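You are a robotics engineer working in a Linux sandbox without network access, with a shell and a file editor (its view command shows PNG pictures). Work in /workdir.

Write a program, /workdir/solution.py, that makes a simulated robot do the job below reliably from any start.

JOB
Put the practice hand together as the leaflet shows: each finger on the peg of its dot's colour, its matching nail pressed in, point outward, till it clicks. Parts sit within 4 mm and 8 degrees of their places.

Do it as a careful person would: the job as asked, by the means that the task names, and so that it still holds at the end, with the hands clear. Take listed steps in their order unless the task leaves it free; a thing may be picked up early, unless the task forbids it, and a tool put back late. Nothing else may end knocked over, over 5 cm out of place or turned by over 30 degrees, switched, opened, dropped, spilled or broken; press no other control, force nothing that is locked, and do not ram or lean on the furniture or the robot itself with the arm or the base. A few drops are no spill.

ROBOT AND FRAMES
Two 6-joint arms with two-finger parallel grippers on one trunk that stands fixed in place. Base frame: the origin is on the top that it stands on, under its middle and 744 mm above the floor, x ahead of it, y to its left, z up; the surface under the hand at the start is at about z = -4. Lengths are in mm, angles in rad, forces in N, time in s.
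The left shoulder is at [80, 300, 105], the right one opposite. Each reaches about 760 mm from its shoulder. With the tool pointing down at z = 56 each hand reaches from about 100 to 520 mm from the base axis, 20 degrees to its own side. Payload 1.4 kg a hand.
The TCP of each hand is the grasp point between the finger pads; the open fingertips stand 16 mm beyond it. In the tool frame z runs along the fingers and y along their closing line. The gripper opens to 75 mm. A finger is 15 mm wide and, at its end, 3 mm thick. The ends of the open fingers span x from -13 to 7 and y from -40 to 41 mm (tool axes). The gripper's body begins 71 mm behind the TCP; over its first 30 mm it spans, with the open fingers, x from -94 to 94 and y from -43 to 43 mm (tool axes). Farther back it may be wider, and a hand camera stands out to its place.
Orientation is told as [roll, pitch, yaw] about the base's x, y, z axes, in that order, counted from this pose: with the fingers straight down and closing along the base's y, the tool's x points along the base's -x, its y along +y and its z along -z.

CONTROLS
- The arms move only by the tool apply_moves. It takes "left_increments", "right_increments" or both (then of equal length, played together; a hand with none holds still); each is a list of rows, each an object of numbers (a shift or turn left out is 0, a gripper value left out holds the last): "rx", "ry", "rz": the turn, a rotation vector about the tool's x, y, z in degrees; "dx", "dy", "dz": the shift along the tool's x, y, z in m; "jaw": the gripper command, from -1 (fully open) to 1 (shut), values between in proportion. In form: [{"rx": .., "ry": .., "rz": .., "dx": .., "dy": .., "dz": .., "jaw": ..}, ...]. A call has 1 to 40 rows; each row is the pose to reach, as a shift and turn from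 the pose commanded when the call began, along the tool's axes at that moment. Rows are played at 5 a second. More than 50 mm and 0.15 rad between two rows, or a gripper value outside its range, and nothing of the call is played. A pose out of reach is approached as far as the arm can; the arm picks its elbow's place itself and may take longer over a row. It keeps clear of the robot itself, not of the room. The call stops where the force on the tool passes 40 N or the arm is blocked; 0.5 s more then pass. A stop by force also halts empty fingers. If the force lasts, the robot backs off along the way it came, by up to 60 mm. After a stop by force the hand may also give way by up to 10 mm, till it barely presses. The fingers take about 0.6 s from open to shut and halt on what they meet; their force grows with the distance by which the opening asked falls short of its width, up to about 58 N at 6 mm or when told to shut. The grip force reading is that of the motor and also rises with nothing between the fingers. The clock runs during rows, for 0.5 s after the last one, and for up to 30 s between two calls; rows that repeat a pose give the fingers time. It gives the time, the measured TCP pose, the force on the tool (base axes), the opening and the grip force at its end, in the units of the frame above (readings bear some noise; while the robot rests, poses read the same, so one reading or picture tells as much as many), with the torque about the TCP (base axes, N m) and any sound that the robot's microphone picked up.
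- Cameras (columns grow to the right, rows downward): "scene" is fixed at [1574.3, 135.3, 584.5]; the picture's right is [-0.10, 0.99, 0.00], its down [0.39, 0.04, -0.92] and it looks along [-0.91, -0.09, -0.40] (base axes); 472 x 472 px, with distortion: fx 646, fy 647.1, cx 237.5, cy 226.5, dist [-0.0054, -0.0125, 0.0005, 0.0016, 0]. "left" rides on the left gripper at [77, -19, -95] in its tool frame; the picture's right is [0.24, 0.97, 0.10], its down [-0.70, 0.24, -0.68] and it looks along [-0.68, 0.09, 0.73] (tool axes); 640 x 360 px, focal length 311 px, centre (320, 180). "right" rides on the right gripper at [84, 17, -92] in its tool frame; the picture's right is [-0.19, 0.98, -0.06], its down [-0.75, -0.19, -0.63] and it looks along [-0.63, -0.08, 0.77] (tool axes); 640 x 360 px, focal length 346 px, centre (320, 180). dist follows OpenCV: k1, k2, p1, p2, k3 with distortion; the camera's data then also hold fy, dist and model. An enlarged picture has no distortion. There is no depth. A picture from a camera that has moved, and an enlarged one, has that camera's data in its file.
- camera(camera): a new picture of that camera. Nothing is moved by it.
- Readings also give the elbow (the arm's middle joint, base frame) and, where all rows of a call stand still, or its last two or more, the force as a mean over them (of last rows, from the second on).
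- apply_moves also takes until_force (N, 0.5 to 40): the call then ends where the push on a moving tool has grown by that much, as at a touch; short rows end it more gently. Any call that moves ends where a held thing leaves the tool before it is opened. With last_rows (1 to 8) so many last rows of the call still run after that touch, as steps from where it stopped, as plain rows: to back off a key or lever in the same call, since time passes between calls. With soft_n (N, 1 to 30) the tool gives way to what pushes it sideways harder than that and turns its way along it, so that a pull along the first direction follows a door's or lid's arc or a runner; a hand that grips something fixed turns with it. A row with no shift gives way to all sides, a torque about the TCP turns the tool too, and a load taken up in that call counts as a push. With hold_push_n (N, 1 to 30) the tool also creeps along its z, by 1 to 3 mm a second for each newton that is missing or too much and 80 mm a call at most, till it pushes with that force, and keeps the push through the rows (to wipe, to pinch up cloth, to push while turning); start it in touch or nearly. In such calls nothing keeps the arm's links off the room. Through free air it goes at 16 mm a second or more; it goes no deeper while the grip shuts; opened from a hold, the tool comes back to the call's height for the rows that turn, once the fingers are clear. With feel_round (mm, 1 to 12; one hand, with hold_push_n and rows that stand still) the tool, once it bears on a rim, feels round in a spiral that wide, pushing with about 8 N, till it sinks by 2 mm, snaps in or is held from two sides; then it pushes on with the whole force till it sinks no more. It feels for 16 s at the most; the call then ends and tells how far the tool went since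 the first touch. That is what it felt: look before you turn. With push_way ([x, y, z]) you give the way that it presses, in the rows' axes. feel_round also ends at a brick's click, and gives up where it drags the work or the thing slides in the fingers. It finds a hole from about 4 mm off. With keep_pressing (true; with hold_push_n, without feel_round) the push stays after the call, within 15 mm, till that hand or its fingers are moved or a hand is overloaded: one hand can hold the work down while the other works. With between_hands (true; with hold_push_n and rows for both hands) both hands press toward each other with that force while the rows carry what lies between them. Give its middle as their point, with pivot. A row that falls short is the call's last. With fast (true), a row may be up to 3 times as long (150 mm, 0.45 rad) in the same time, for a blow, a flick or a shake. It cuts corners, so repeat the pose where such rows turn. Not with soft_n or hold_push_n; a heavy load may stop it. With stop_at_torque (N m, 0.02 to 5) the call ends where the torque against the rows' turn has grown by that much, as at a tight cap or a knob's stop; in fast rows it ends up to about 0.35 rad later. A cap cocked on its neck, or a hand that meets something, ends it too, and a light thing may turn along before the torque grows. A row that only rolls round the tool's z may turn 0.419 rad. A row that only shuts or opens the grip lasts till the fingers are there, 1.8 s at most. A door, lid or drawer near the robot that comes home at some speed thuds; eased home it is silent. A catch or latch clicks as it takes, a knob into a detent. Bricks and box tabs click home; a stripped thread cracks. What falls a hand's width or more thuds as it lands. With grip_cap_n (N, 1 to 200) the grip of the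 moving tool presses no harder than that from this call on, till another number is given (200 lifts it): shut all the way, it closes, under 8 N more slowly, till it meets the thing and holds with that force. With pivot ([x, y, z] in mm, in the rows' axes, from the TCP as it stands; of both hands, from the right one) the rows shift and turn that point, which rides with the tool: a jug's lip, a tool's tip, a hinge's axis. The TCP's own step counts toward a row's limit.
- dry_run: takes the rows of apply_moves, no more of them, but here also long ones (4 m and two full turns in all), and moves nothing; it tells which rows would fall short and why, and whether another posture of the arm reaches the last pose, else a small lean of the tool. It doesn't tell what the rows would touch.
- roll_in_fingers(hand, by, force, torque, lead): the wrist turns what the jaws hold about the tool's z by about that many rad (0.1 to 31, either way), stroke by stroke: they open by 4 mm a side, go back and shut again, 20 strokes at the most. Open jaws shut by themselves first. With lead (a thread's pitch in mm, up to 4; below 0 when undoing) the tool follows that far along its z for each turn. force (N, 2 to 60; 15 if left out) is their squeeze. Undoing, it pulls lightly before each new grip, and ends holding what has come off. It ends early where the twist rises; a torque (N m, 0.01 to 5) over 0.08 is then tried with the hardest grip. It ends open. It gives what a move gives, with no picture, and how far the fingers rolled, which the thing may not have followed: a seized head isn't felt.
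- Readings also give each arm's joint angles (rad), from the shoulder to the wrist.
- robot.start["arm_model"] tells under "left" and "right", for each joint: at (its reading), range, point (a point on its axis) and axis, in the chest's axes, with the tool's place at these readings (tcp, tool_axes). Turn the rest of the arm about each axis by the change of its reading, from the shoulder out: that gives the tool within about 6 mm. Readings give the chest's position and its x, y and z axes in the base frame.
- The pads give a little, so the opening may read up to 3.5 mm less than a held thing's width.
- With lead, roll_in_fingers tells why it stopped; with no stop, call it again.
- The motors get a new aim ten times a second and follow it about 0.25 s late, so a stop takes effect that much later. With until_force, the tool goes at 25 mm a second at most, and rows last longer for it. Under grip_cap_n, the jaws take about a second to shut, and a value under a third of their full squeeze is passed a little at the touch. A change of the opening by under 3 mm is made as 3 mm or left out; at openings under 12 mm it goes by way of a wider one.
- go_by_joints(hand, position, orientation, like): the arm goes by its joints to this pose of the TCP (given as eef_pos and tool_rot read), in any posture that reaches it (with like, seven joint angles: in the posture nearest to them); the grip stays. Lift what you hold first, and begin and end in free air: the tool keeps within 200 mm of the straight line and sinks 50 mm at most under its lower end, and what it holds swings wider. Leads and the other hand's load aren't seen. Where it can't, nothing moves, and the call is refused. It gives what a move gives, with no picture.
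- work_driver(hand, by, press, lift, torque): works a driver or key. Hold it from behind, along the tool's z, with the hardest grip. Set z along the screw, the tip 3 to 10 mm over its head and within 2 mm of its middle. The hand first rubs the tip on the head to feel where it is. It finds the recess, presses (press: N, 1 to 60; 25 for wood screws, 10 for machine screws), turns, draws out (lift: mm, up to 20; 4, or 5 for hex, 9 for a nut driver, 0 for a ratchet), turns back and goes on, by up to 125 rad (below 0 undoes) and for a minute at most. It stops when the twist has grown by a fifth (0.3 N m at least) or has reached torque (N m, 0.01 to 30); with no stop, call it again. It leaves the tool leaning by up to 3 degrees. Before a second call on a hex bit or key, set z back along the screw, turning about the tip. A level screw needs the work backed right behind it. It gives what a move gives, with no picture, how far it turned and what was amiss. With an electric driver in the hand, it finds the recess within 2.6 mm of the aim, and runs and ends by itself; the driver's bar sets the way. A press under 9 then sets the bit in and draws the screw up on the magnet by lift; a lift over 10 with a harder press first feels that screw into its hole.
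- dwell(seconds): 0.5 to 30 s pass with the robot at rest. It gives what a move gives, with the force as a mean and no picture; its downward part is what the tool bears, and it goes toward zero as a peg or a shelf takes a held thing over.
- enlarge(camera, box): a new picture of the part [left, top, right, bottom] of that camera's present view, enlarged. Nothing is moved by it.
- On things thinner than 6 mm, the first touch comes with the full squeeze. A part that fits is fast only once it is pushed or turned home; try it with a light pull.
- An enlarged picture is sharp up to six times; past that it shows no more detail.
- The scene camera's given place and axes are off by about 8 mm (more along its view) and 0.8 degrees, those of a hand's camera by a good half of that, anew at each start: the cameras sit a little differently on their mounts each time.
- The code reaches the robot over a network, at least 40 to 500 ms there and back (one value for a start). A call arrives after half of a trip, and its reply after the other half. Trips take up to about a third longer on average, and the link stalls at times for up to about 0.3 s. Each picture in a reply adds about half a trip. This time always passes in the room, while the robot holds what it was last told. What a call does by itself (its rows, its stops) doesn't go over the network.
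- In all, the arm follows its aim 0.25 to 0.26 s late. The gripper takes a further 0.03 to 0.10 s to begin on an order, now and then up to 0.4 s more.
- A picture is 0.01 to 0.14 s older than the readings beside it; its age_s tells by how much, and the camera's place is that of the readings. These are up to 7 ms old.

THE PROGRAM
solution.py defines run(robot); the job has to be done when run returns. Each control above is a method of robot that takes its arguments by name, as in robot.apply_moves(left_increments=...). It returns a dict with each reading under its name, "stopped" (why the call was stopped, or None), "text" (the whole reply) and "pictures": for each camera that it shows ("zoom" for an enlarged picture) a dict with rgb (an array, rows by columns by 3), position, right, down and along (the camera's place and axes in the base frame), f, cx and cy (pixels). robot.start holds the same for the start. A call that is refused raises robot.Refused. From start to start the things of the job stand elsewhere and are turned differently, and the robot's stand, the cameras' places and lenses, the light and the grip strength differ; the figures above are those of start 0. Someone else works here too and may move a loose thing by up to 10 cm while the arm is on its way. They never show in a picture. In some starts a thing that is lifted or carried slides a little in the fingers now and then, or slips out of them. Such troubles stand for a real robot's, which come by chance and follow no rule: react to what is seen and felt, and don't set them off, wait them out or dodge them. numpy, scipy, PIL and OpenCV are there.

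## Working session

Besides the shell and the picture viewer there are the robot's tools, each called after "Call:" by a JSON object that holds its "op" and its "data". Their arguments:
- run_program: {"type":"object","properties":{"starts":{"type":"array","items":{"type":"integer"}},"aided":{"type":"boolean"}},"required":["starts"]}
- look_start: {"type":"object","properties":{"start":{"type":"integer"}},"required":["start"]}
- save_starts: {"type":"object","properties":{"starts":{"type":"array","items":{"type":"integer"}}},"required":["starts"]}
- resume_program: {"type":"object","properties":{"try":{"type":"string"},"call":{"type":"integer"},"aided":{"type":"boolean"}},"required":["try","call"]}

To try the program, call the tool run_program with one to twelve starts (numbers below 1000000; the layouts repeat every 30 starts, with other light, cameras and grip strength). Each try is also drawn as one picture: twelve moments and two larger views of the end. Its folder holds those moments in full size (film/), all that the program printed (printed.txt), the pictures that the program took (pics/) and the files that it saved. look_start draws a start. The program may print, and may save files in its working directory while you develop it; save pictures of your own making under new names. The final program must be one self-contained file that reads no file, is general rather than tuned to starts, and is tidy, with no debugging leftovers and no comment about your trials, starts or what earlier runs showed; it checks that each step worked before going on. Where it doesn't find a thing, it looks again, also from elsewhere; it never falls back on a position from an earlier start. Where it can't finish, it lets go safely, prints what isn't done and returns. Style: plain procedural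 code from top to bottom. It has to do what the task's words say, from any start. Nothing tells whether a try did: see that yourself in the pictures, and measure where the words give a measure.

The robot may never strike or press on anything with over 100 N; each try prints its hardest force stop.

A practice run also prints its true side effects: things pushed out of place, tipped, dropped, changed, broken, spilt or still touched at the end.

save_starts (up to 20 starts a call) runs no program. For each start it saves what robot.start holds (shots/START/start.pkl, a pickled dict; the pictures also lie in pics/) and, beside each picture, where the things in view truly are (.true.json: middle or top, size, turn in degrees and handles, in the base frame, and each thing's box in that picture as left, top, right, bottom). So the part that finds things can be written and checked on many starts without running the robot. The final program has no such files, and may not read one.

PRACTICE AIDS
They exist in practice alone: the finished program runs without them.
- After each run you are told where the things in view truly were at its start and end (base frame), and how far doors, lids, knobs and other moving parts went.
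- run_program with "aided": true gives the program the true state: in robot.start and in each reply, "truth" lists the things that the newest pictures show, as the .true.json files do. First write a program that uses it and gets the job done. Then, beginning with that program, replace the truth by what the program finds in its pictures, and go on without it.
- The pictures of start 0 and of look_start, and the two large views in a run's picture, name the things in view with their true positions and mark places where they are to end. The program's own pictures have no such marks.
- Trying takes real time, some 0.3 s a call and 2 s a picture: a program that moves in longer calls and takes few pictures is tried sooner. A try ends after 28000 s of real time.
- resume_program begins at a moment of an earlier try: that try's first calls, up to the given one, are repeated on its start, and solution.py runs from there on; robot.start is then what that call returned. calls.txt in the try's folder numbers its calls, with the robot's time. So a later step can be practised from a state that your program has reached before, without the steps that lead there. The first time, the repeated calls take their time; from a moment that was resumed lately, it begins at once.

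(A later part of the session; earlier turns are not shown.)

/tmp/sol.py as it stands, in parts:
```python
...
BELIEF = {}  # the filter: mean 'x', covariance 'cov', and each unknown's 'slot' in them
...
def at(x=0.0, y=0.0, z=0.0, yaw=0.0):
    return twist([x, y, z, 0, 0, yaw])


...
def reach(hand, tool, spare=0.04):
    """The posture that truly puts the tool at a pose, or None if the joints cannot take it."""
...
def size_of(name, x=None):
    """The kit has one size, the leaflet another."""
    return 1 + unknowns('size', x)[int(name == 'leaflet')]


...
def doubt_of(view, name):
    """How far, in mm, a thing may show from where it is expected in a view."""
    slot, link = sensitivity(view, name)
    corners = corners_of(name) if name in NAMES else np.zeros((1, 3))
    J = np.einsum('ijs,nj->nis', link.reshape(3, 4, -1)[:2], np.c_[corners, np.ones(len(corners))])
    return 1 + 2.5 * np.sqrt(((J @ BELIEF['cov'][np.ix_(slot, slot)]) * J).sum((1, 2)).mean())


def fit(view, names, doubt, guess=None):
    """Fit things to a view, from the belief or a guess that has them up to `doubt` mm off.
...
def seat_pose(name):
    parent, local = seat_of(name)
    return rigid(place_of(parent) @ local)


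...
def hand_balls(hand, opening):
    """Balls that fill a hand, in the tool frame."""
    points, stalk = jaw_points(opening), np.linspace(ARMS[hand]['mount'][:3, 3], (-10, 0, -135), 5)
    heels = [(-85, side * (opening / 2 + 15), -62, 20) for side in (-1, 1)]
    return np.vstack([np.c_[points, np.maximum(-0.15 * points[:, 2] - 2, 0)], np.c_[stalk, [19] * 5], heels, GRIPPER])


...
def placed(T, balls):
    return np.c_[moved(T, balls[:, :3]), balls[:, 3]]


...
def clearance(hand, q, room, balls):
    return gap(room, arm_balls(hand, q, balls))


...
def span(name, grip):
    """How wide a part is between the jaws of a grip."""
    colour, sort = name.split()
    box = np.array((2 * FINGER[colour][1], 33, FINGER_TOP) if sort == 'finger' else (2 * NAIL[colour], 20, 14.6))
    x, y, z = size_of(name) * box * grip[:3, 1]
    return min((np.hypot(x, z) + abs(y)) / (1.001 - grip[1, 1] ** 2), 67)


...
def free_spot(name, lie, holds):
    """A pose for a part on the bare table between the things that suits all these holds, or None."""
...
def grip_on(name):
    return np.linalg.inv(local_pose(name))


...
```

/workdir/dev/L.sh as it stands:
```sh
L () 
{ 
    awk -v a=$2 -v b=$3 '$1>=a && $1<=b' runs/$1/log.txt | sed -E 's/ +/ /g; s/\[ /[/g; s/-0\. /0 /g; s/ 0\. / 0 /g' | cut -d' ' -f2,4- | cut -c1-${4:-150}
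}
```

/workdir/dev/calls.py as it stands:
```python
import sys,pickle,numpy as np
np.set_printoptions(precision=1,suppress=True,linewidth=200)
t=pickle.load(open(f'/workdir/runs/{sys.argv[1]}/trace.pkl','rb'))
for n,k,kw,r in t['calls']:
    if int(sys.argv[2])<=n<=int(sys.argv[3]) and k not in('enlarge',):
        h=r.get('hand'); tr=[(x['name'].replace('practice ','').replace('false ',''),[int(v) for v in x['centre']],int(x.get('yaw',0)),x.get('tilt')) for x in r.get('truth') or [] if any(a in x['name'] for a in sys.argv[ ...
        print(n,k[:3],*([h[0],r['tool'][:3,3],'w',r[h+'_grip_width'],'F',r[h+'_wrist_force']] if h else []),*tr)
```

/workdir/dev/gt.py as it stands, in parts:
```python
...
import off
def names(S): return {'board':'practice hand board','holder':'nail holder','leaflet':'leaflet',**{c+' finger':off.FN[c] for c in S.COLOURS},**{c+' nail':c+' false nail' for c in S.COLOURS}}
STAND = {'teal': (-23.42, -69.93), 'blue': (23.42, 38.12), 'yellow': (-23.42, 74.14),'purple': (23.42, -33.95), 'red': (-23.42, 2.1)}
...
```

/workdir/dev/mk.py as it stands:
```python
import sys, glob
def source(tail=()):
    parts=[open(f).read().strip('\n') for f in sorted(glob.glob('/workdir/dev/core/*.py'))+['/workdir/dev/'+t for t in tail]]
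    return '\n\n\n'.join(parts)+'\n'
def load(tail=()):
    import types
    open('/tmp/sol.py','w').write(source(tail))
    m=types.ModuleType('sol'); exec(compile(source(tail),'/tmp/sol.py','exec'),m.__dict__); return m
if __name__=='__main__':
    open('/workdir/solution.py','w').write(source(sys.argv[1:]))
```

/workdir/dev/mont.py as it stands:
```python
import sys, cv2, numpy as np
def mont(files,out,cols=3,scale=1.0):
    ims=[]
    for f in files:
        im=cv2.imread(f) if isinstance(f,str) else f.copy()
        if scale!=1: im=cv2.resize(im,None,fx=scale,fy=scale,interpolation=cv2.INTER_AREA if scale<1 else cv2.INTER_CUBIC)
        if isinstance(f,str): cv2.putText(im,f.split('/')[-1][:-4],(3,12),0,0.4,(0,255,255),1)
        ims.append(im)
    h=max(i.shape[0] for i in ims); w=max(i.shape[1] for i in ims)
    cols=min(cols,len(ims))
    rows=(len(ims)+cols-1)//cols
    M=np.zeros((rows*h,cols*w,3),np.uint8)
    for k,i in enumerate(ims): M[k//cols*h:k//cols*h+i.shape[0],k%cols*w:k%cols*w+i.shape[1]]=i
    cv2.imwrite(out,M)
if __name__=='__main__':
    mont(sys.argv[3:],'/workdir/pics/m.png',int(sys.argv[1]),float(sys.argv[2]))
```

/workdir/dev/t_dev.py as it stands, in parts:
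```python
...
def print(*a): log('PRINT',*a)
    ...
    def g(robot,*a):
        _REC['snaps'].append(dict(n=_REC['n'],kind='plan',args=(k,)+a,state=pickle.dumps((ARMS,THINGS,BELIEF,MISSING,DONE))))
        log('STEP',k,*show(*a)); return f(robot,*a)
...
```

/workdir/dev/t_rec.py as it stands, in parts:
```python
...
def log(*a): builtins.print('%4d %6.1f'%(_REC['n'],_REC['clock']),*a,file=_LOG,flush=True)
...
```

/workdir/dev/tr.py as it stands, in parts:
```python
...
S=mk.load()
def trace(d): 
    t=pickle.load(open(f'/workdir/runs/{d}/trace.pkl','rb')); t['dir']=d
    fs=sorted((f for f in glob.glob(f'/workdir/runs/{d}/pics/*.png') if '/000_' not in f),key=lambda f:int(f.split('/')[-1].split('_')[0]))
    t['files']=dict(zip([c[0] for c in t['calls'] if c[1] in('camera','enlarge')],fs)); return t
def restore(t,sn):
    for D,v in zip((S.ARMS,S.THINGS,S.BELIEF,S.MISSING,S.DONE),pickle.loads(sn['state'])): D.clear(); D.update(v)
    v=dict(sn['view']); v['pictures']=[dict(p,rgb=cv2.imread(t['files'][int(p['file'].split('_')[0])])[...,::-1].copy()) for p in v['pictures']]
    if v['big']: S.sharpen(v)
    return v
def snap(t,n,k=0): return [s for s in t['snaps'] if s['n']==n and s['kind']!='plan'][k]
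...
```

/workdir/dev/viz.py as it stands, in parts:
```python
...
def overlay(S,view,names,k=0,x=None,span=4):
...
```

View /workdir/pics/m.png

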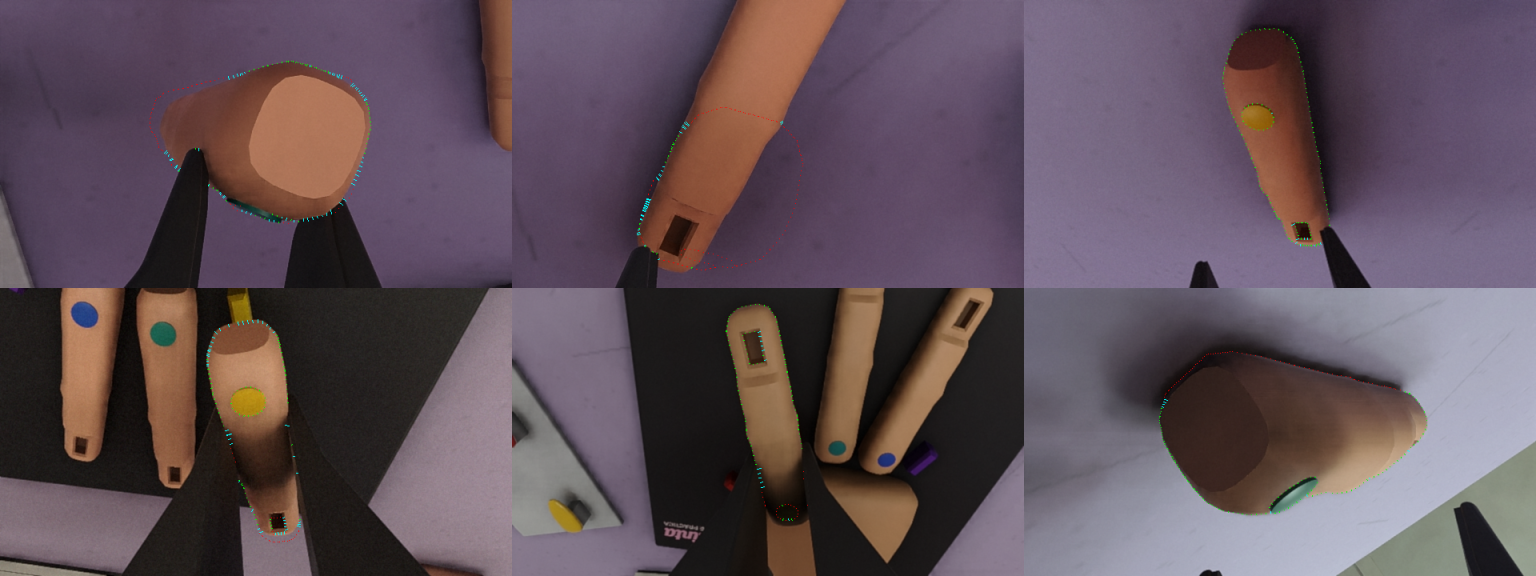

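```bash
cd /workdir; . dev/L.sh; L 022_start87 210 470 150 | grep -E "STEP|PRINT|choose|press"|head -34; python3 dev/calls.py 022_start87 226 241 "middle f" | sed -E 's/ +/ /g; s/F \[[^]]*\]//' | awk 'NR%2==1'; cd dev; python3 - <<'E'
from tr import *
for d in (60,63,87,70,67,73,79,81,76,83):
    t=trace(f'022_start{d}'); o=[]
    for sn in [t['snaps'][i] for i in np.linspace(len(t['snaps'])//4,len(t['snaps'])-1,8).astype(int)]:
        B=pickle.loads(sn['state'])[2]; o.append(1+B['x'][B['slot']['size'][0]])
    tr_=[s for s in t['snaps'] if 'truth' in s][-1]['truth']
    print(d,(np.array(o)*1000).round(),'true %.3f'%(tr_['practice hand board']['size'][1]/230),tr_['practice middle finger']['size'],tr_['practice index finger']['size'])
E
```

```text
213 STEP pick teal finger left [0. -7.8 14.3] p-54 r0 k13 r None
230 choose teal finger True [1. -11.6 17.2] p-54 r5 k4 r
230 STEP set_down teal finger left [1. -11.6 17.2] p-54 r5 k4 r [358. 129. 65. 54. -14. -34.]
233 choose teal finger True [1.4 -11.7 17.4] p-54 r-1 k2 r
237 press 1 -0.7 [0.2 2.2 -0.7] [0.1 0.3 -0.1] F [-0.4, -0.7, 0.1] 16.0 rel [10.5 -249.6 52.3 19.9 67.2 125.3]
241 PRINT the teal finger is not where it was
241 STEP look_for teal finger 0
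253 STEP pick teal finger left [0. -13.6 4.2] p0 r0 k0 r None
269 STEP set_down teal finger left [-0.1 -13.4 4.8] p0 r0 k0 r [100. -119. 0 0. 0 67.]
276 press 1 -0.8 [0.6 0.8 -0.8] [-0.2 0.2 -0.2] F [0.2, 1.2, 0.4] 17.1 rel [287.3 -21.3 -12.4 -0.2 -0.3 -117.6]
280 STEP pick teal finger right [0. -13.6 4.2] p0 r0 k0 t None
299 STEP insert teal finger right [-0.2 -13.8 4.4] p0 r0 k0 t
316 press 0 2.2 [0. 0.1 2.2] [-0.1 0.2 0.1] F [0.0, -0.8, -0.2] 17.1 rel [0 -0.1 2.2 -0.2 0.1 0 ]
317 press 4 0.5 [-0.2 0 0.6] [0.1 0.5 0.2] F [-0.3, 0.3, 2.9] 17.1 rel [0.3 -0.1 0.5 -0.5 -0.1 -0.2]
318 press 11 -0.3 [-1.3 0.2 -0.2] [0.3 0.2 0.1] F [-1.8, -0.4, 9.8] 17.1 rel [1.4 -0.3 -0.3 -0.2 -0.3 -0.1]
319 press 1 0.7 [-0.4 0.7 0.8] [0.4 0.5 0.2] F [-0.4, 0.3, 0.9] 17.1 rel [0.5 -0.8 0.7 -0.5 -0.3 -0.2]
324 STEP pick blue finger right [0. -10.6 6.6] p40 r0 k0 t None
340 STEP set_down blue finger right [0. -9.7 6.8] p40 r0 k0 t [162. -122. 0 0. 0 29.]
347 press 1 0.2 [-0.4 -0.3 0.2] [-0.1 0.1 0 ] F [-0.5, 0.1, 2.4] 16.3 rel [247.1 43.7 -11.5 0.1 0.1 -141.4]
351 STEP pick blue finger right [0. -13.6 4.2] p0 r0 k0 r None
356 PRINT the blue finger is not where it was
357 STEP look_for blue finger 0
369 STEP pick blue finger left [0. -13.6 4.2] p0 r0 k0 r None
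387 STEP set_down blue finger left [-0.1 -14.3 5.8] p0 r0 k0 r [309. 42. 0 0. 0 149.]
394 press 1 0.0 [0.1 0.4 0 ] [-0.2 -0.1 0 ] F [1.3, -1.0, 2.7] 16.3 rel [129.7 -142.9 -11.7 -0.1 -0.2 -21.7]
398 STEP pick blue finger right [0. -14.4 4.2] p-8 r0 k0 r None
416 STEP insert blue finger right [0. -14.6 3.5] p-8 r0 k1 r
419 choose blue finger True [0 -18.1 3.9] p-12 r0 k0 r
430 press 0 0.8 [-0.5 -0.8 0.7] [-0.2 0.2 -0.1] F [-0.1, -0.1, 0.2] 16.3 rel [0.3 0.9 0.8 0.2 -0.1 0.1]
431 press 4 0.4 [-0.8 -0.7 0.3] [-0.2 0.1 0 ] F [0.8, -0.5, 6.1] 16.3 rel [0.7 0.8 0.4 0.1 -0.2 0 ]
432 press 11 -0.2 [-1.3 -0.5 -0.3] [-0.3 0.1 0 ] F [0.4, 0.4, 12.6] 16.3 rel [1.2 0.7 -0.2 0.1 -0.3 0.1]
433 press 1 0.5 [-0.6 -0.7 0.4] [-0.1 0.1 0 ] F [0.5, 0.6, 2.2] 16.3 rel [0.4 0.8 0.5 0.1 -0.1 0 ]
438 STEP pick yellow finger right [-0.1 -13.7 9.9] p-16 r-20 k0 r None
442 PRINT the yellow finger is not where it was
226 app l [655.6 -21.2 25. ] w 35.7  ('middle finger', [684, -50, 3], 52, 0)
228 app l [656.5 -21.3 55. ] w 16.7  ('middle finger', [685, -48, 30], 61, 8)
231 app l [347.3 111.4 119.6] w 16.3  ('middle finger', [337, 104, 71], -41, 54)
234 app l [346.7 111.3 94.5] w 16.3  ('middle finger', [335, 106, 46], -39, 54)
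236 app l [348.5 110.8 84.3] w 16.3  ('middle finger', [336, 105, 36], -39, 54)
238 app l [348.2 113.1 79.6] w 25.1  ('middle finger', [337, 106, 3], -37, 0)
240 cam ('middle finger', [337, 106, 3], -37, 0)
60 [950. 948. 948. 949. 949. 949. 949. 950.] true 0.948 [17.0, 88.0, 19.0] [17.0, 77.0, 19.0]
63 [960. 959. 958. 957. 957. 958. 958. 958.] true 0.957 [18.0, 89.0, 19.0] [17.0, 78.0, 19.0]
87 [971. 971. 972. 971. 970. 970. 970. 971.] true 0.970 [18.0, 90.0, 19.0] [17.0, 79.0, 19.0]
70 [1029. 1028. 1027. 1027. 1027. 1027. 1027. 1026.] true 1.026 [19.0, 95.0, 20.0] [18.0, 83.0, 20.0]
67 [1051. 1052. 1052. 1052. 1052. 1052. 1053. 1052.] true 1.052 [19.0, 98.0, 21.0] [19.0, 85.0, 21.0]
73 [1034. 1034. 1034. 1034. 1034. 1034. 1034. 1034.] true 1.035 [19.0, 96.0, 20.0] [19.0, 84.0, 20.0]
79 [ 999.  998. 1000. 1000. 1000.  999.  999. 1000.] true 1.000 [18.0, 93.0, 20.0] [18.0, 81.0, 20.0]
81 [933. 935. 934. 934. 934. 934. 934. 933.] true 0.930 [17.0, 87.0, 18.0] [17.0, 75.0, 18.0]
76 [969. 969. 970. 970. 970. 970. 970. 970.] true 0.970 [18.0, 90.0, 19.0] [17.0, 79.0, 19.0]
83 [963. 967. 968. 968. 968. 968. 968. 968.] true 0.970 [18.0, 90.0, 19.0] [17.0, 78.0, 19.0]
```

```bash
cd /workdir/dev; python3 - <<'E'
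from tr import *
import collections
t=trace('022_start87'); sn=[s for s in t['snaps'] if s['kind']=='plan' and s['n']==230][0]
for D,v in zip((S.ARMS,S.THINGS,S.BELIEF,S.MISSING,S.DONE),pickle.loads(sn['state'])): D.clear(); D.update(v)
n='teal finger'; g=S.grip_on(n); print(g[:3,2],g[:3,0],S.span(n,g))
tr0=S.trouble; L=[]
def tr1(h,T,room,o,sp):
    r=tr0(h,T,room,o,sp); q=S.reach(h,T,.06); L.append('unreach' if q is None else round(S.clearance(h,q,room,S.hand_balls(h,o)))); return r
S.trouble=tr1; print(S.free_spot(n,np.eye(4),[('left',g)]),collections.Counter(L))
B=S.placed(g,S.hand_balls('left',30)); i=np.argmin(B[:,2]-B[:,3]); print(B[i],S.hand_balls('left',30)[i])
v=restore(t,snap(t,442)); x,cov,sh=S.fit(v,['yellow finger'],S.doubt_of(v,'yellow finger')); print(sh,S.doubt_of(v,'yellow finger'),(x-S.BELIEF['x'])[S.BELIEF['slot']['yellow finger']]); S.BELIEF['x']=x
cv2.imwrite('/workdir/pics/m.png',cv2.resize(viz.overlay(S,v,['yellow finger'],1)[20:330,200:440],None,fx=3,fy=3))
E
```

```text
[ 0.06 -0.82 -0.58] [-0.06  0.57 -0.82] 21.852195423395525
None Counter({'unreach': 65, -4: 19, -16: 4, -13: 2, -40: 2, -14: 2, -6: 2, -18: 1, -7: 1})
[-30.83 121.52  15.1   19.  ] [ 79.9  -20.46 -92.93  19.  ]
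{'yellow finger': np.float64(0.6315789473684208)} 6.695827900739747 [ 0.03  2.1  -0.02  0.   -0.   -0.  ]
```

View /workdir/pics/m.png

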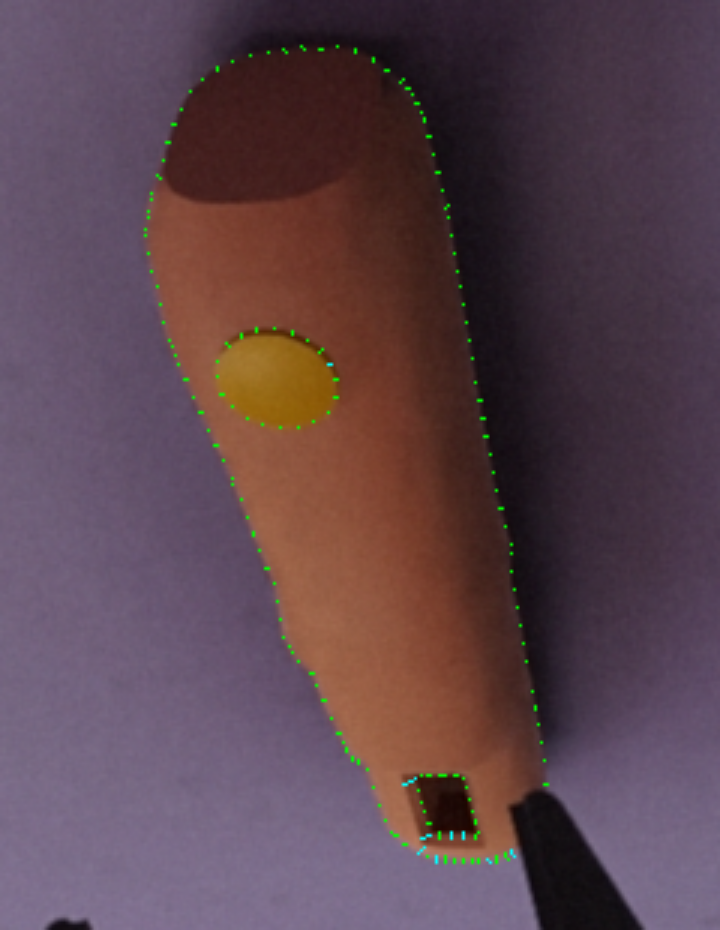

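```bash
cd /workdir; . dev/L.sh; L 022_start73 422 470 150 | grep -E "STEP|PRINT|choose|press|lower|bl[fn]"|head -30; python3 dev/calls.py 022_start73 432 447 "ring f" "blue f" | sed -E 's/ +/ /g' ;  L 022_start73 795 850 150 | grep -E "STEP|PRINT|choose|press|bl[fn]"|head -30; python3 dev/calls.py 022_start73 780 830 "ring f" "blue f" | sed -E 's/ +/ /g; s/F \[[^]]*\]//' | awk 'NR%6==1'
```

```text
422 measure r bln:94 cam [0 0 -0.] [0.1 -0.2 0.2 -0.1 -1.4 0.3]
424 measure r bln:93 bob:99 tef:99 puf:98 ref:90 blf:98 yef:88 ten:95 cam [0. 0.1 0 ] [0.1 -0.2 0.2 -0.1 -0.6 0 ]
426 lower 15.2 +0 [-0.4 -0.4 -1.3] [0.2 0.2 -0.2] lag [-2. -7. 6. -7. 4. -3.]
428 measure r bln:94 bob:96 tef:98 puf:96 ref:88 blf:98 yef:92 ten:93 cam [0.1 -0.1 -0.1] [0 -0.2 0.1 -0.2 -0.1 0 ]
435 lower 6.2 +4 [0.2 -0.6 0.2] [-0.2 -0.1 0 ] lag [0. 9. -8. 6. 3. -1.]
436 press 0 5.3 [0.1 0.1 5.3] [-0.3 -0.1 0 ] F [0.5, 0.5, 2.7] 13.8 rel [-0.2 0.1 5.3 0.1 0.3 0 ]
437 press 4 4.1 [0.3 -0.4 4.1] [0. -0.1 0 ] F [0.9, -0.4, 5.7] 13.8 rel [0.2 0.4 4.1 0.1 0 0 ]
438 press 11 2.7 [-0.1 -0.7 2.7] [0.2 -0.2 0 ] F [-0.2, 0.2, 12.0] 13.8 rel [0.8 0.2 2.7 0.2 -0.2 0 ]
438 PRINT the blue nail has not gone into its seat
439 STEP insert blue nail right [-0.1 -2.2 5.1] p0 r-2 k0 t
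442 measure r bln:96 cam [0 0 -0.] [0. -0.1 0.1 -0.1 0.1 0 ]
444 measure r bln:96 bob:98 tef:86 puf:98 ref:90 blf:1 yef:88 ten:97 cam [0 0.1 0.2] [0 -0.1 0.1 -0.1 0.1 0 ]
444 PRINT the blue finger is not where it was
445 STEP look_for board 0
457 find r blue finger False blf:0 
457 STEP look_for blue finger 0
469 find r blue finger False blf:1 
469 STEP look_for blue finger 1
432 app r [319.7 -59.4 47.8] w 13.8 F [2.5, 1.1, 3.2] ('ring finger', [359, -65, 16], -106, 0) ('blue nail', [320, -53, 24], -106, 3)
433 app r [320.1 -60.9 47.8] w 13.8 F [-1.3, -0.4, 0.2] ('ring finger', [359, -65, 16], -106, 0) ('blue nail', [320, -54, 24], -106, 3)
434 app r [320.1 -60.9 47.8] w 13.8 F [-1.2, -0.4, -0.4] ('ring finger', [359, -65, 16], -106, 0) ('blue nail', [320, -54, 24], -106, 3)
435 app r [320.1 -60.9 47.8] w 13.8 F [-1.7, -0.2, -0.2] ('ring finger', [359, -65, 16], -106, 0) ('blue nail', [320, -54, 24], -106, 3)
436 app r [320.1 -60.2 46.7] w 13.8 F [0.5, 0.5, 2.7] ('ring finger', [359, -65, 16], -106, 0) ('blue nail', [320, -54, 23], -106, 3)
437 app r [320.3 -60.6 45.6] w 13.8 F [0.9, -0.4, 5.7] ('ring finger', [359, -65, 16], -106, 0) ('blue nail', [320, -54, 23], -106, 3)
438 app r [319.9 -61. 44.1] w 13.8 F [-0.2, 0.2, 12.0] ('ring finger', [359, -65, 16], -106, 0) ('blue nail', [320, -54, 22], -106, 3)
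439 app r [325.5 -61.9 73.6] w 13.8 F [0.2, -0.7, -1.9] ('ring finger', [365, -66, 31], -106, 21) ('blue nail', [328, -56, 49], -107, 2)
440 app r [324.8 -62.1 75.8] w 13.8 F [0.3, -0.2, -1.8] ('ring finger', [364, -67, 35], -105, 18) ('blue nail', [326, -57, 51], -107, 2)
441 cam ('ring finger', [364, -67, 35], -105, 18) ('blue nail', [326, -57, 51], -107, 2)
443 cam ('ring finger', [364, -67, 35], -105, 18) ('blue nail', [326, -57, 51], -107, 2)
445 app r [325.4 -64.3 109.3] w 13.8 F [-2.3, -1.3, -0.4] ('ring finger', [361, -68, 65], -106, 24) ('blue nail', [325, -58, 85], -107, 1)
446 app ('ring finger', [358, -115, 86], 61, 56) ('blue nail', [378, -123, 122], 60, 30)
447 app r [ 363.3 -116.7 142.9] w 13.8 F [1.4, 1.2, -0.5] ('ring finger', [358, -115, 87], 66, 57) ('blue nail', [379, -119, 124], 66, 32)
796 measure r bln:93 cam [-0.1 -0.3 -0.4] [0 0.8 -0.2 0.1 0.2 0.4]
796 STEP pick blue finger right [0 -62.6 13.2] p0 r-180 k0 t None
800 measure r blf:85 cam [0. 0.1 0 ] [-0.2 -1.6 0 -3.1 0.3 -0.1]
805 measure r blf:80 cam [0. 0 -0.] [-0.7 0.2 -0.1 -1. 0.1 0.1]
812 measure r blf:71 cam [0. 0 0.] [-1.1 -0.1 -0.2 -0.6 -5. 1.4]
812 choose blue finger True [0.4 -62.9 13.3] p-4 r176 k0 t
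812 STEP set_down blue finger right [0.4 -62.9 13.3] p-4 r176 k0 t [205. 72. 22. 71. 160. 3.]
815 measure r blf:38 NOT blue finger cam [0. 0 0.] [0. 0 0 0 0 0.]
815 choose blue finger True [0 -62.7 14.6] p-1 r178 k0 t
819 press 1 -1.1 [0.1 -0.3 -1.1] [0.2 0.1 0 ] F [1.1, 0.6, 0.3] 15.6 rel [-94.2 -215.8 8.8 -86.8 155.7 8.5]
823 measure r blf:95 cam [0.5 0.2 0 ] [-1.4 -0.8 0.1 0.1 -0.2 0.2]
823 STEP pick blue finger left [0. -14.5 16.5] p0 r180 k0 r None
828 measure l blf:0 NOT blue finger cam [0. 0 0.] [0 0 0 0 0 0.]
828 PRINT the blue finger is not where it was
829 STEP look_for blue finger 0
842 measure l bln:100 cam [0.2 0 0. ] [0.1 -0.3 0.2 -0.2 0 0 ]
842 find l blue finger True blf:31 (None, array([263., 93., 0., -0., -0., -45.]))
842 STEP pick blue finger right [0. -14.5 4.9] p0 r0 k0 t None
847 measure r blf:96 cam [0 0 -0.] [-0.4 0.2 0 0 0 0 ]
785 app ('ring finger', [344, -264, 7], -97, 8) ('blue nail', [276, -57, 86], -41, 17)
792 app r [242.1 -9.6 21.3] w 13.8  ('ring finger', [344, -264, 7], -97, 8) ('blue nail', [245, -5, -3], 2, 15)
799 cam ('ring finger', [344, -264, 7], -97, 8) ('blue nail', [245, -5, -3], 2, 15)
807 app r [ 308.2 -266.4 24.3] w 27.8  ('ring finger', [344, -264, 7], -97, 8) ('blue nail', [245, -5, -3], 2, 15)
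814 cam ('ring finger', [185, 54, 46], -46, 3) ('blue nail', [245, -5, -3], 2, 15)
821 app r [159.4 27.2 51.7] w 24.4  ('ring finger', [187, 53, 4], -47, 0) ('blue nail', [245, -5, -3], 2, 15)
829 app l [194. 61.3 97.3] w 27.6  ('ring finger', [242, 73, 4], -45, 0) ('blue nail', [245, -5, -3], 2, 15)
```

```bash
cd /workdir/dev; cat > tn.py <<'E'
# each nail insertion: planned grip, believed grip, true tilt before the press, heights by force
import pickle,glob,re,sys
for f in sorted(sum((glob.glob(f'/workdir/runs/{b}_*/log.txt') for b in sys.argv[1:]),[])):
    t=pickle.load(open(f.replace('log.txt','trace.pkl'),'rb')); C={c[0]:c[3] for c in t['calls']}; cur=None; out=[]
    for l in open(f):
        w=l.split()
        if 'STEP' in l:
            cur=None
            if 'nail' in l and w[3]=='pick': plan=re.search(r'p-?\d+ r-?\d+',l)[0]
            if 'nail' in l and w[3]=='insert': cur=[w[4][0],plan+'>'+re.search(r'p-?\d+ r-?\d+',l)[0]]; out.append(cur); col=w[4]
        elif cur and len(w)>4 and w[2]=='press':
            if len(cur)==2: cur.append('T%s'%[x['tilt'] for x in (C[int(w[0])-1].get('truth') or [])+[dict(name=col+' false',tilt='?')] if col+' false' in x['name']][0])
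            cur.append(w[4]+'!'*('snap' in l))
    for o in out:
        if len(o)>4 and (o[2] not in('T0','T1','T?') or float(o[4])>2 or not any('!' in x for x in o)): print(f.split('/')[3],*o)
    print('   ',len(out),end='') if 0 else None
E
python3 tn.py 019 021 022; cat ../runs/02[12]_*/log.txt | grep -c "STEP insert .* nail"
```

```text
021_start37 t p0 r10>p0 r10 T2 4.0 2.5 -0.5 -2.9 -4.3 -6.7 0.5
021_start37 b p-16 r0>p-16 r0 T2 5.2 3.3 -0.1 -3.5! 0.4
021_start40 t p-16 r0>p-15 r0 T1 4.8 3.5 1.2 -2.7! -0.3
021_start40 b p-8 r0>p-7 r0 T1 4.5 3.6 0.2 -3.0! -0.8
021_start40 p p-8 r0>p-7 r0 T0 4.3 2.9 0.8 -0.8 -4.6! -1.5
021_start40 r p0 r0>p0 r0 T2 3.5 2.9 1.0 -2.8! -1.1
021_start43 t p0 r0>p0 r0 T2 4.3 3.2 2.0 -1.6! -0.0
021_start43 b p0 r0>p0 r0 T3 5.1 3.8 1.5 -1.7! 0.4
021_start43 y p0 r0>p0 r-5 T2 4.9 4.2 3.1 0.5 -0.8 -4.6 2.1
021_start43 p p0 r0>p0 r0 T0 5.4 3.9 2.2 -2.4! 0.0
021_start43 r p0 r0>p0 r0 T2 5.1 4.6 3.7 2.6 1.6 -3.6 1.0
021_start46 p p0 r0>p0 r1 T2 0.5 -0.5 -1.1 -1.6 -2.4! -1.0
021_start49 t p-8 r0>p-10 r-1 T1 3.6 1.5 0.8 -0.6 -1.7 -4.7 1.9
021_start51 t p0 r0>p0 r0 T1 4.5 4.0 4.0 3.0 -1.5 -5.5 0.1
021_start55 t p0 r0>p0 r0 T2 1.7 0.9 -0.3 -2.0! 0.4
021_start55 b p0 r0>p0 r0 T2 1.6 0.8 -0.7 -2.6! 0.0
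021_start55 y p0 r0>p0 r0 T2 0.9 0.1 -2.0! -0.5
022_start67 t p0 r10>p0 r11 T1 5.0 3.7 1.4 -1.5 -2.9 1.8
022_start67 b p-16 r0>p-16 r0 T1 5.9 3.8 0.7 -3.9! -0.1
022_start70 t p-8 r0>p-7 r1 T12 2.1 1.5 -0.0 -1.3 -3.4 1.6
022_start70 t p-8 r0>p-7 r0 T13 2.8 2.1 -0.2 -1.6 -3.7 0.9
022_start70 b p-8 r0>p-7 r0 T2 4.2 2.9 1.1 -0.2 -4.3! -1.0
022_start70 y p0 r0>p0 r0 T0 4.5 3.6 0.8 -3.7! -0.7
022_start70 p p-8 r0>p-7 r0 T1 4.3 3.2 0.3 -3.3! -1.1
022_start70 r p0 r0>p0 r0 T0 4.8 3.2 1.3 0.4 -3.3! -0.9
022_start73 t p0 r0>p0 r0 T3 4.9 3.9 2.0 -1.5! 0.3
022_start73 b p0 r0>p0 r0 T3 5.3 4.1 2.7
022_start73 b p-8 r0>p-8 r-1 T3 4.0 2.5 0.4 -3.5! -1.4
022_start73 y p0 r0>p-1 r0 T2 4.4 3.1 1.5 -2.0! -0.4
022_start73 p p0 r0>p0 r0 T2 5.4 4.3 1.9 -1.1 -3.8! -0.0
022_start73 r p0 r0>p0 r-1 T1 4.3 3.4 1.6 -2.1! 0.1
022_start81 r p0 r10>p0 r10 T1 1.8 0.8 -0.0 -1.2 -7.5 0.7
022_start83 y p0 r0>p0 r1 T2 4.8 0.9 -0.4 -2.2! -0.0
022_start83 p p0 r10>p0 r13 T2 2.3 2.0 1.1 0.9 0.5 1.8
022_start87 y p0 r0>p0 r0 T2 2.3 1.0 0.1 -0.6 -2.0! 0.0
022_start87 p p-8 r0>p-7 r0 T2 1.2 0.5 0.1 -1.9! -0.2
022_start87 r p0 r0>p0 r0 T0 4.3 3.8 3.3
022_start87 r p0 r0>p0 r0 T0 4.3 4.1 3.4
80
```

```bash
cd /workdir/dev; cat > tn2.py <<'E'
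import sys,glob,re
from tr import *
for f in sorted(sum((glob.glob(f'/workdir/runs/{b}_*/log.txt') for b in sys.argv[1:]),[])):
    t=pickle.load(open(f.replace('log.txt','trace.pkl'),'rb')); C={c[0]:c[3] for c in t['calls']}; col=None; rows=[]
    end=[s for s in t['snaps'] if 'truth' in s][-1]['truth']
    for l in open(f):
        w=l.split()
        if 'STEP' in l: col=w[4] if 'nail' in l and w[3]=='insert' else None
        elif col and len(w)>4 and w[2]=='press':
            n=int(w[0]); x=[x for x in C[n-1].get('truth') or [] if col+' false' in x['name']]; e=end.get(col+' false nail'); name=col+' nail'; col=None
            if not x or not e or abs(x[0]['centre'][0]-e['centre'][0])>4: continue
            sn=[s for s in t['snaps'] if s['n']>n][0]
            for D,v in zip((S.ARMS,S.THINGS,S.BELIEF),pickle.loads(sn['state'])): D.clear(); D.update(v)
            T=S.seat_pose(name); d=S.at(yaw=-np.radians(e['yaw']))[:3,:3]@(np.array(x[0]['centre'])-e['centre'])
            rows.append([float(w[4]),x[0]['tilt'],*np.degrees([T[2,1],-T[2,0]]),*d[:2],x[0]['yaw']-e['yaw'],abs(d[0]),abs(d[1])])
    if rows: print(f.split('/')[3],len(rows),'size %.2f'%S.size_of('board'),'h0,tilt | seat pitch,roll | dx,dy,dyaw,|dx|,|dy|'*0,np.median(rows,0)[:4].round(1),np.mean(rows,0)[4:].round(1))
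E
python3 tn2.py 021 022
```

```text
021_start37 1 size 1.05  [ 4.   2.  -0.2 -0.1] [1. 0. 2. 1. 0.]
021_start40 5 size 1.03  [ 4.3  1.  -0.1  0.3] [-0.6  0.3 -0.4  0.6  0.3]
021_start43 5 size 1.03  [5.1 2.  0.1 0.2] [0.  0.4 0.2 0.3 0.4]
021_start46 5 size 0.97  [ 1.2  1.  -0.1  0.3] [-0.3 -0.2  0.   0.3  0.2]
021_start49 5 size 1.00  [ 2.3  1.  -0.1  0.3] [-0.6 -0.3  0.   0.8  0.8]
021_start55 5 size 0.94  [ 1.6  2.  -0.1 -0. ] [-0.6 -0.2 -0.4  1.1  0.6]
022_start63 5 size 0.96  [ 1.8  1.  -0.2  0.3] [0.4 0.  0.8 1.  0.5]
022_start67 2 size 1.05  [ 5.4  1.  -0.1 -0.2] [0.5 0.  0.5 0.5 0. ]
022_start70 6 size 1.03  [4.2 1.5 0.  0.1] [0.1 0.4 0.5 0.3 0.4]
022_start73 6 size 1.03  [4.6 2.5 0.  0.2] [-0.9  0.3 -0.5  0.9  0.4]
022_start76 5 size 0.97  [ 1.3  1.  -0.   0.1] [0.6 0.5 0.4 0.8 0.7]
022_start79 5 size 1.00  [ 1.4  1.  -0.   0.2] [-0.1 -0.  -0.4  0.8  0.5]
022_start81 5 size 0.93  [ 1.6  1.  -0.  -0.1] [ 0.2 -0.4  0.8  0.6  0.5]
022_start83 5 size 0.97  [ 4.3  1.  -0.  -0.6] [-0.2  0.6  0.4  0.9  0.6]
022_start87 7 size 0.97  [ 1.2  1.   0.  -0.3] [-0.2  0.6 -0.4  1.5  0.8]
```

```bash
cd /workdir; . dev/L.sh; L 022_start87 868 930 120 | grep -E "STEP|PRINT|choose|press|lower|ren:" | sed -E 's/(tef|blf|yef|puf|ten|bln|yen|pun):[0-9]+ //g' |head -36; python3 dev/calls.py 022_start87 880 925 "red f" | sed -E 's/ +/ /g; s/F \[[^]]*\]//' | grep app | awk '{split($6,a,"]"); if (a[1]<52) print}' | cut -c1-90
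```

```text
871 measure r ren:84 cam [0 0 -0.] [-0.3 0.7 -0.4 -0.1 -0.5 -0.4]
871 STEP insert red nail right [0. -2.7 5.5] p0 r0 k0 r
874 measure r ren:97 cam [0. 0 -0.] [0 0.1 0.1 -0.1 0 0.2]
876 measure r ren:94 bob:99 ref:98 cam [-0.1 0.1 0.1] [0 0 0. 0 0 0.1]
878 lower 14.9 +0 [-1. 0.3 -0.4] [-0.1 -0.3 0.1] lag [-2. 2. 6. -9. -7. 6.]
880 measure r ren:88 bob:98 ref:92 cam [-0.1 0.1 0 ] [0. 0 0.1 0.1 0.1 0.1]
885 lower 5.9 +2 [0.3 0.4 -0.5] [0.1 0.1 0.1] lag [-3. 0 -1. -1. 2. 4.]
886 press 0 4.3 [2.1 1.9 4.3] [0.6 0.1 0.1] F [0.3, -0.1, 2.8] 15.6 rel [-2.9 0.5 4.3 0.1 0.6 -0.1]
887 press 4 3.8 [1.3 2.4 3.8] [0.6 0 0. ] F [-1.2, -0.7, 5.0] 15.6 rel [-2.7 -0.4 3.8 0 0.6 0 ]
888 press 11 3.3 [1.1 1.9 3.3] [0.6 0 0 ] F [0.9, 1.3, 12.2] 15.6 rel [-2.2 -0.3 3.3 0 0.6 0 ]
888 PRINT the red nail has not gone into its seat
889 STEP insert red nail right [0. -2.9 5.3] p0 r0 k0 r
892 measure r ren:95 cam [0. 0 -0.] [0 0.1 0.1 0 0.1 0 ]
894 measure r ren:95 bob:98 ref:98 cam [0 -0.2 0 ] [0 0 0. 0 0.1 0.1]
896 lower 14.9 +0 [-0.7 0.2 -0.1] [-0.3 -0.1 0.2] lag [-1. 4. 5. -5. -1. 2.]
898 measure r ren:87 bob:99 ref:92 cam [0 0 0.] [0. 0 0.1 0.1 0.1 0.1]
905 lower 5.9 +4 [0.1 -0.4 -0.1] [-0.2 -0.1 0 ] lag [-5. -7. 6. -6. 1. 4.]
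906 press 0 4.3 [1.6 1.2 4.3] [0.4 0 -0.1] F [0.0, 0.1, 2.8] 15.6 rel [-2.1 0.9 4.3 0 0.4 0.1]
907 press 4 4.1 [0.9 1.8 4.1] [0.6 -0.2 -0.1] F [-0.1, 1.5, 6.0] 15.6 rel [-2.2 0 4.1 -0.2 0.6 0.1]
908 press 11 3.4 [0 1.8 3.4] [0.6 -0.3 0 ] F [0.0, 1.5, 12.2] 15.6 rel [-1.6 -0.8 3.4 -0.3 0.6 0 ]
908 PRINT the red nail has not gone into its seat
909 STEP insert red nail right [0. -3. 5.2] p0 r0 k0 r
912 measure r ren:94 cam [0. 0 -0.] [0 0 0. 0 0 0.]
914 measure r ren:95 bob:99 ref:96 cam [-0.1 0 0.1] [0 0 0. 0 0 0.]
916 lower 14.9 +0 [0.2 0 -1.1] [-0.1 0 0.2] lag [-1. 1. 6. -2. -1. 2.]
918 measure r ren:83 bob:98 ref:89 cam [0 0 0.] [0 0 0 0.1 0.1 0.1]
921 lower 5.9 +0 [-0.1 0 -0.2] [-0.1 0 -0.2] lag [-2. 1. 8. -5. -1. 3.]
922 press 0 1.0 [-0.1 0 1. ] [0 0 -0.3] F [-0.4, -0.1, 2.0] 15.6 rel [0.4 -0.2 1. 0 0 0.3]
923 press 4 0.4 [-0.8 1.5 0.5] [0 -0.2 -0.2] F [1.1, 0.2, 5.7] 15.6 rel [-0.4 -1.7 0.4 -0.2 0 0.2]
924 press 11 -0.4 [-0.9 0.4 -0.3] [-0.1 -0.3 -0.2] F [-0.8, -0.1, 11.0] 15.6 rel [0.6 -1.1 -0.3 -0.3 -0.1 0.2]
925 press 18 -1.7 [-2.1 0.5 -1.6] [-0.1 -0.4 -0.2] F [0.4, 1.6, 17.9] 15.6 snap rel [1.2 -2.1 -1.6 -0.4 -0.1 0.2]
926 press 3 -0.5 [-0.8 1.3 -0.4] [0 0 -0.3] F [0.6, 0.6, 3.1] 15.6 rel [-0.2 -1.6 -0.4 0 0 0.3]
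881 app r [ 311.8 -139. 51. ] w 15.6  ('red nail', [305, -136, 27], -128, 0)
882 app r [ 310.9 -140.3 46.7] w 15.6  ('red nail', [304, -137, 23], -128, 0)
883 app r [ 310.7 -139.8 46.2] w 15.6  ('red nail', [303, -137, 22], -128, 0)
884 app r [ 310.3 -139.7 46. ] w 15.6  ('red nail', [303, -137, 22], -128, 0)
885 app r [ 311.4 -138.7 46. ] w 15.6  ('red nail', [305, -135, 22], -128, 0)
886 app r [ 313.1 -137.3 44.9] w 15.6  ('red nail', [306, -134, 21], -128, 1)
887 app r [ 312.3 -136.9 44.4] w 15.6  ('red nail', [306, -134, 21], -128, 1)
888 app r [ 312.1 -137.4 43.9] w 15.6  ('red nail', [306, -134, 21], -128, 1)
889 app r [ 310.9 -137.7 78.6] w 15.6  ('red nail', [305, -136, 55], -128, 0)
890 app r [ 310.7 -138.6 79.4] w 15.6  ('red nail', [304, -136, 56], -128, 0)
895 app r [ 311.3 -137.8 61.6] w 15.6  ('red nail', [305, -135, 38], -128, 1)
896 app r [ 310.2 -138.1 55.3] w 15.6  ('red nail', [304, -135, 32], -129, 0)
899 app r [ 310.5 -137.9 51.4] w 15.6  ('red nail', [304, -135, 28], -129, 0)
900 app r [ 310.2 -138.4 48.4] w 15.6  ('red nail', [304, -135, 25], -129, 0)
901 app r [ 311.1 -137.5 45.7] w 15.6  ('red nail', [304, -135, 22], -129, 0)
902 app r [ 310.9 -137.5 45.7] w 15.6  ('red nail', [304, -135, 22], -129, 0)
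903 app r [ 309.6 -138. 44.1] w 15.6  ('red nail', [303, -135, 20], -128, 0)
904 app r [ 310.1 -138.5 45.2] w 15.6  ('red nail', [303, -135, 21], -128, 0)
905 app r [ 310.9 -138.6 46.3] w 15.6  ('red nail', [304, -135, 23], -128, 0)
906 app r [ 312.3 -137. 44.8] w 15.6  ('red nail', [305, -133, 21], -128, 1)
907 app r [ 311.6 -136.5 44.6] w 15.6  ('red nail', [305, -133, 21], -128, 1)
908 app r [ 310.7 -136.5 43.9] w 15.6  ('red nail', [305, -133, 21], -129, 1)
909 app r [ 310. -137.1 78.4] w 15.6  ('red nail', [304, -134, 55], -128, 0)
910 app r [ 310.8 -137.2 79.6] w 15.6  ('red nail', [304, -134, 56], -128, 1)
915 app r [ 310.4 -137.1 61.8] w 15.6  ('red nail', [304, -135, 38], -129, 1)
916 app r [ 310.5 -138.4 54.2] w 15.6  ('red nail', [303, -135, 31], -129, 0)
919 app r [ 310.1 -139. 50.9] w 15.6  ('red nail', [303, -136, 27], -129, 0)
920 app r [ 311. -138.1 49. ] w 15.6  ('red nail', [304, -135, 25], -129, 0)
921 app r [ 310.5 -138.7 46. ] w 15.6  ('red nail', [303, -135, 22], -129, 0)
922 app r [ 310.5 -138.8 41.4] w 15.6  ('red nail', [303, -135, 18], -128, 0)
923 app r [ 309.8 -137.2 40.9] w 15.6  ('red nail', [304, -135, 18], -129, 0)
924 app r [ 309.7 -138.3 40.1] w 15.6  ('red nail', [304, -135, 17], -129, 0)
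925 app r [ 308.6 -138.2 38.8] w 15.6  ('red nail', [303, -135, 16], -129, 1)
```

```bash
cd /workdir/dev; cat > tl.py <<'E'
import glob,re,sys,numpy as np
np.set_printoptions(precision=1,suppress=True,linewidth=200)
V=lambda l:[np.array(x.split(),float) for x in re.findall(r'\[([-\d. ]+)\]',l)]
R=[]
for f in sorted(sum((glob.glob(f'/workdir/runs/{b}_*/log.txt') for b in sys.argv[1:]),[])):
    L=open(f).read().split('\n'); step=''
    for a,l in zip(L,L[1:]):
        if 'STEP' in l: step=l
        if ' press 0 ' in l and 'insert' in step and 'lower' in a:
            R.append((f.split('/')[3],'nail' in step,int(a.split()[4]),np.hypot(*V(a)[0][:2]),np.hypot(*V(l)[0][:2]),float(l.split()[4]),V(l)[-1][:2],V(a)[-1],l.split()[0]))
for k in range(5):
    e=np.array([r[3:5] for r in R if r[2]==k]).reshape(-1,2)
    if len(e): print(k,len(e),'before',np.percentile(e[:,0],[50,90]),'at press',np.percentile(e[:,1],[50,75,90,100]))
for r in R:
    if r[4]>1.3 or r[0]=='021_start51' and r[1]: print(r[0],r[8],'fn'[r[1]],r[2],'%.1f %.1f h%.1f'%r[3:6],r[6],r[7])
E
python3 tl.py 019 021 022; . L.sh; cd ..; n=$(grep "STEP insert teal nail" runs/021_start51/log.txt | head -1 | awk '{print $1}'); L 021_start51 $((n+6)) $((n+24)) 120| sed -E 's/(tef|blf|yef|puf|ref|bln|yen|pun):[0-9]+ //g'
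```

```text
0 76 before [0.3 0.5] at press [0.7 1.  1.7 1.9]
1 31 before [0.3 0.5] at press [0.6 1.  1.4 1.9]
2 11 before [0.4 0.6] at press [0.9 1.4 1.7 2.8]
3 19 before [0.4 0.5] at press [0.8 1.3 1.5 1.8]
4 23 before [0.8 1.3] at press [0.8 1.2 1.4 2. ]
021_start37 200 f 1 0.0 1.4 h3.0 [0.5 1.4] [ 0. -7.  3. -4.  3. -3.]
021_start37 241 f 4 0.3 1.4 h2.4 [-0.3  1.4] [-2.  0. -3. -3.  1.  7.]
021_start37 278 f 0 0.3 1.9 h1.1 [0.1 2. ] [ 2. 10. -8.  4. -1.  1.]
021_start37 330 f 0 0.4 1.9 h11.7 [-1.5 -1. ] [-2. -2.  0. -6.  3.  3.]
021_start37 345 f 0 0.5 1.9 h1.5 [0.2 2.4] [ 2.  7. -6.  0. -1.  2.]
021_start40 157 f 0 0.4 1.9 h3.1 [0.4 1.9] [-2. -6.  1. -5.  3.  1.]
021_start40 197 f 3 0.5 1.8 h2.2 [0.8 1.7] [ 3. -1. -5. -0. -2.  0.]
021_start40 263 f 1 0.2 1.7 h1.0 [0.1 1.7] [-3.  4. -1.  0. -6. -3.]
021_start40 329 f 0 0.2 1.8 h1.3 [-0.   1.9] [ 1.  8. -1.  1.  6.  1.]
021_start40 503 n 1 0.6 1.4 h4.8 [ 0.2 -1.5] [-1.  2.  1. -4. -1.  1.]
021_start43 367 f 0 0.5 1.7 h1.1 [0.1 1.6] [  4.  -3.  18. -11. -11.  -1.]
021_start43 669 n 2 0.3 1.7 h5.1 [0.6 1.7] [-1. -8. 11. -6. -8.  0.]
021_start46 255 f 0 0.4 1.6 h0.7 [-0.4  1.6] [-4.  5.  6. -9.  4. -2.]
021_start46 463 f 0 0.5 1.3 h0.6 [-0.1  1.3] [-5.  5.  3. -5.  4. -5.]
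021_start46 609 n 3 0.4 1.3 h3.5 [ 0.3 -1.4] [-1. -1. -6.  1.  3. -0.]
021_start49 287 f 4 1.3 1.3 h10.8 [-0.8 -1.1] [ 1. -2.  6. -5.  2.  2.]
021_start49 305 f 3 0.2 1.4 h2.7 [-0.4  1.3] [-1.  6. -8.  1. -0. -5.]
021_start49 370 f 0 0.3 1.9 h1.1 [0.6 1.8] [-1.  3. -5.  3. -3.  1.]
021_start49 426 f 0 0.1 1.6 h1.3 [0.5 1.7] [-1.  2.  3.  2.  3. -0.]
021_start49 512 f 4 0.3 1.6 h4.8 [0.7 1.4] [  3.  10. -15.  15.  -1.  -0.]
021_start51 207 f 0 0.2 1.7 h0.1 [0.2 1.7] [  4.  -9.  14. -11.  -5.  -2.]
021_start51 350 f 0 0.4 1.8 h3.8 [0.1 1.8] [-2.  4. -1. -2.  0. -2.]
021_start51 392 f 4 0.2 1.4 h2.5 [0.2 1.4] [-0.  4. -7.  5.  1. -4.]
021_start51 430 f 1 0.3 1.4 h0.2 [0.2 1.3] [-5. -5.  2. -2.  0.  1.]
021_start51 481 n 1 0.1 0.4 h4.5 [-0.2  0.4] [ 0.  5.  2. -1. -1.  0.]
022_start67 851 f 3 0.5 1.3 h1.2 [0.3 1.4] [-1. -5. 11. -5. -1.  1.]
022_start70 153 f 2 0.6 1.3 h0.8 [0.3 1.3] [ 2.  2.  3. -4. -5. -4.]
022_start70 261 f 1 0.4 1.9 h2.3 [1.4 1.1] [-0.  4. -5.  3. -0. -1.]
022_start79 225 f 2 0.3 1.4 h0.5 [-0.1  1.4] [-4. -1.  9. -8.  2. -2.]
022_start79 636 n 3 0.4 1.8 h4.4 [ 1.8 -0.6] [ 3. -4. -6.  2.  2.  3.]
022_start83 739 f 0 0.1 1.6 h0.3 [-0.5  1.5] [-1.  3.  8. -8.  2. -2.]
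022_start87 801 n 3 0.1 1.3 h2.3 [-1.3 -0.2] [-5.  4. -3.  2.  4. 11.]
022_start87 886 n 2 0.5 2.8 h4.3 [-2.9  0.5] [-3. -0. -1. -1.  2.  4.]
022_start87 906 n 4 0.4 2.0 h4.3 [-2.1  0.9] [-5. -7.  6. -6.  1.  4.]
474 lower 14.7 +0 [0.2 0.1 1.3] [0.2 -0.1 -0.1] lag [1. 9. 5. -4. 1. -1.]
476 measure r ten:88 bob:87 cam [-0.1 -0.1 0.3] [0 -0.1 0.1 -0.1 -0.1 0 ]
480 lower 5.7 +1 [-0.1 0 -0.9] [-0.1 0 0.1] lag [0. 5. 2. -1. -1. 0.]
481 press 0 4.5 [-0.3 0.3 4.5] [-0.1 0 0.1] F [1.9, 1.2, 4.9] 12.8 rel [-0.2 0.4 4.5 0 0.1 -0.1]
482 press 4 4.0 [0 -0.1 4. ] [0.1 -0.2 0.2] F [-3.2, -1.4, 6.0] 12.8 rel [0 -0.1 4. 0.2 -0.1 -0.2]
483 press 11 4.0 [-0.6 0.3 4. ] [0 -0.2 0 ] F [0.7, 0.9, 16.1] 12.8 rel [-0.5 0.5 4. 0.2 0 0. ]
484 press 18 3.0 [-0.9 -0.2 3. ] [-0.2 -0.1 0.1] F [-0.6, -0.1, 18.7] 12.8 rel [-1. 0 3. 0.1 0.2 -0.1]
485 press 24 -1.5 [-1.8 -2. -1.5] [-0.6 0.4 0 ] F [0.6, -0.6, 24.8] 12.8 rel [-2.3 -1.6 -1.5 -0.4 0.7 0 ]
486 press 29 -5.5 [-3.9 -3.4 -5.4] [-1.4 0.8 0 ] F [1.7, 1.0, 28.9] 12.8 rel [-4.7 -2.6 -5.4 -0.8 1.5 0 ]
487 press 3 0.1 [-0.5 -1.6 0.1] [0 0.5 -0.1] F [0.1, -0.8, 4.8] 12.8 rel [-0.8 -1.5 0.1 -0.5 0 0.2]
```

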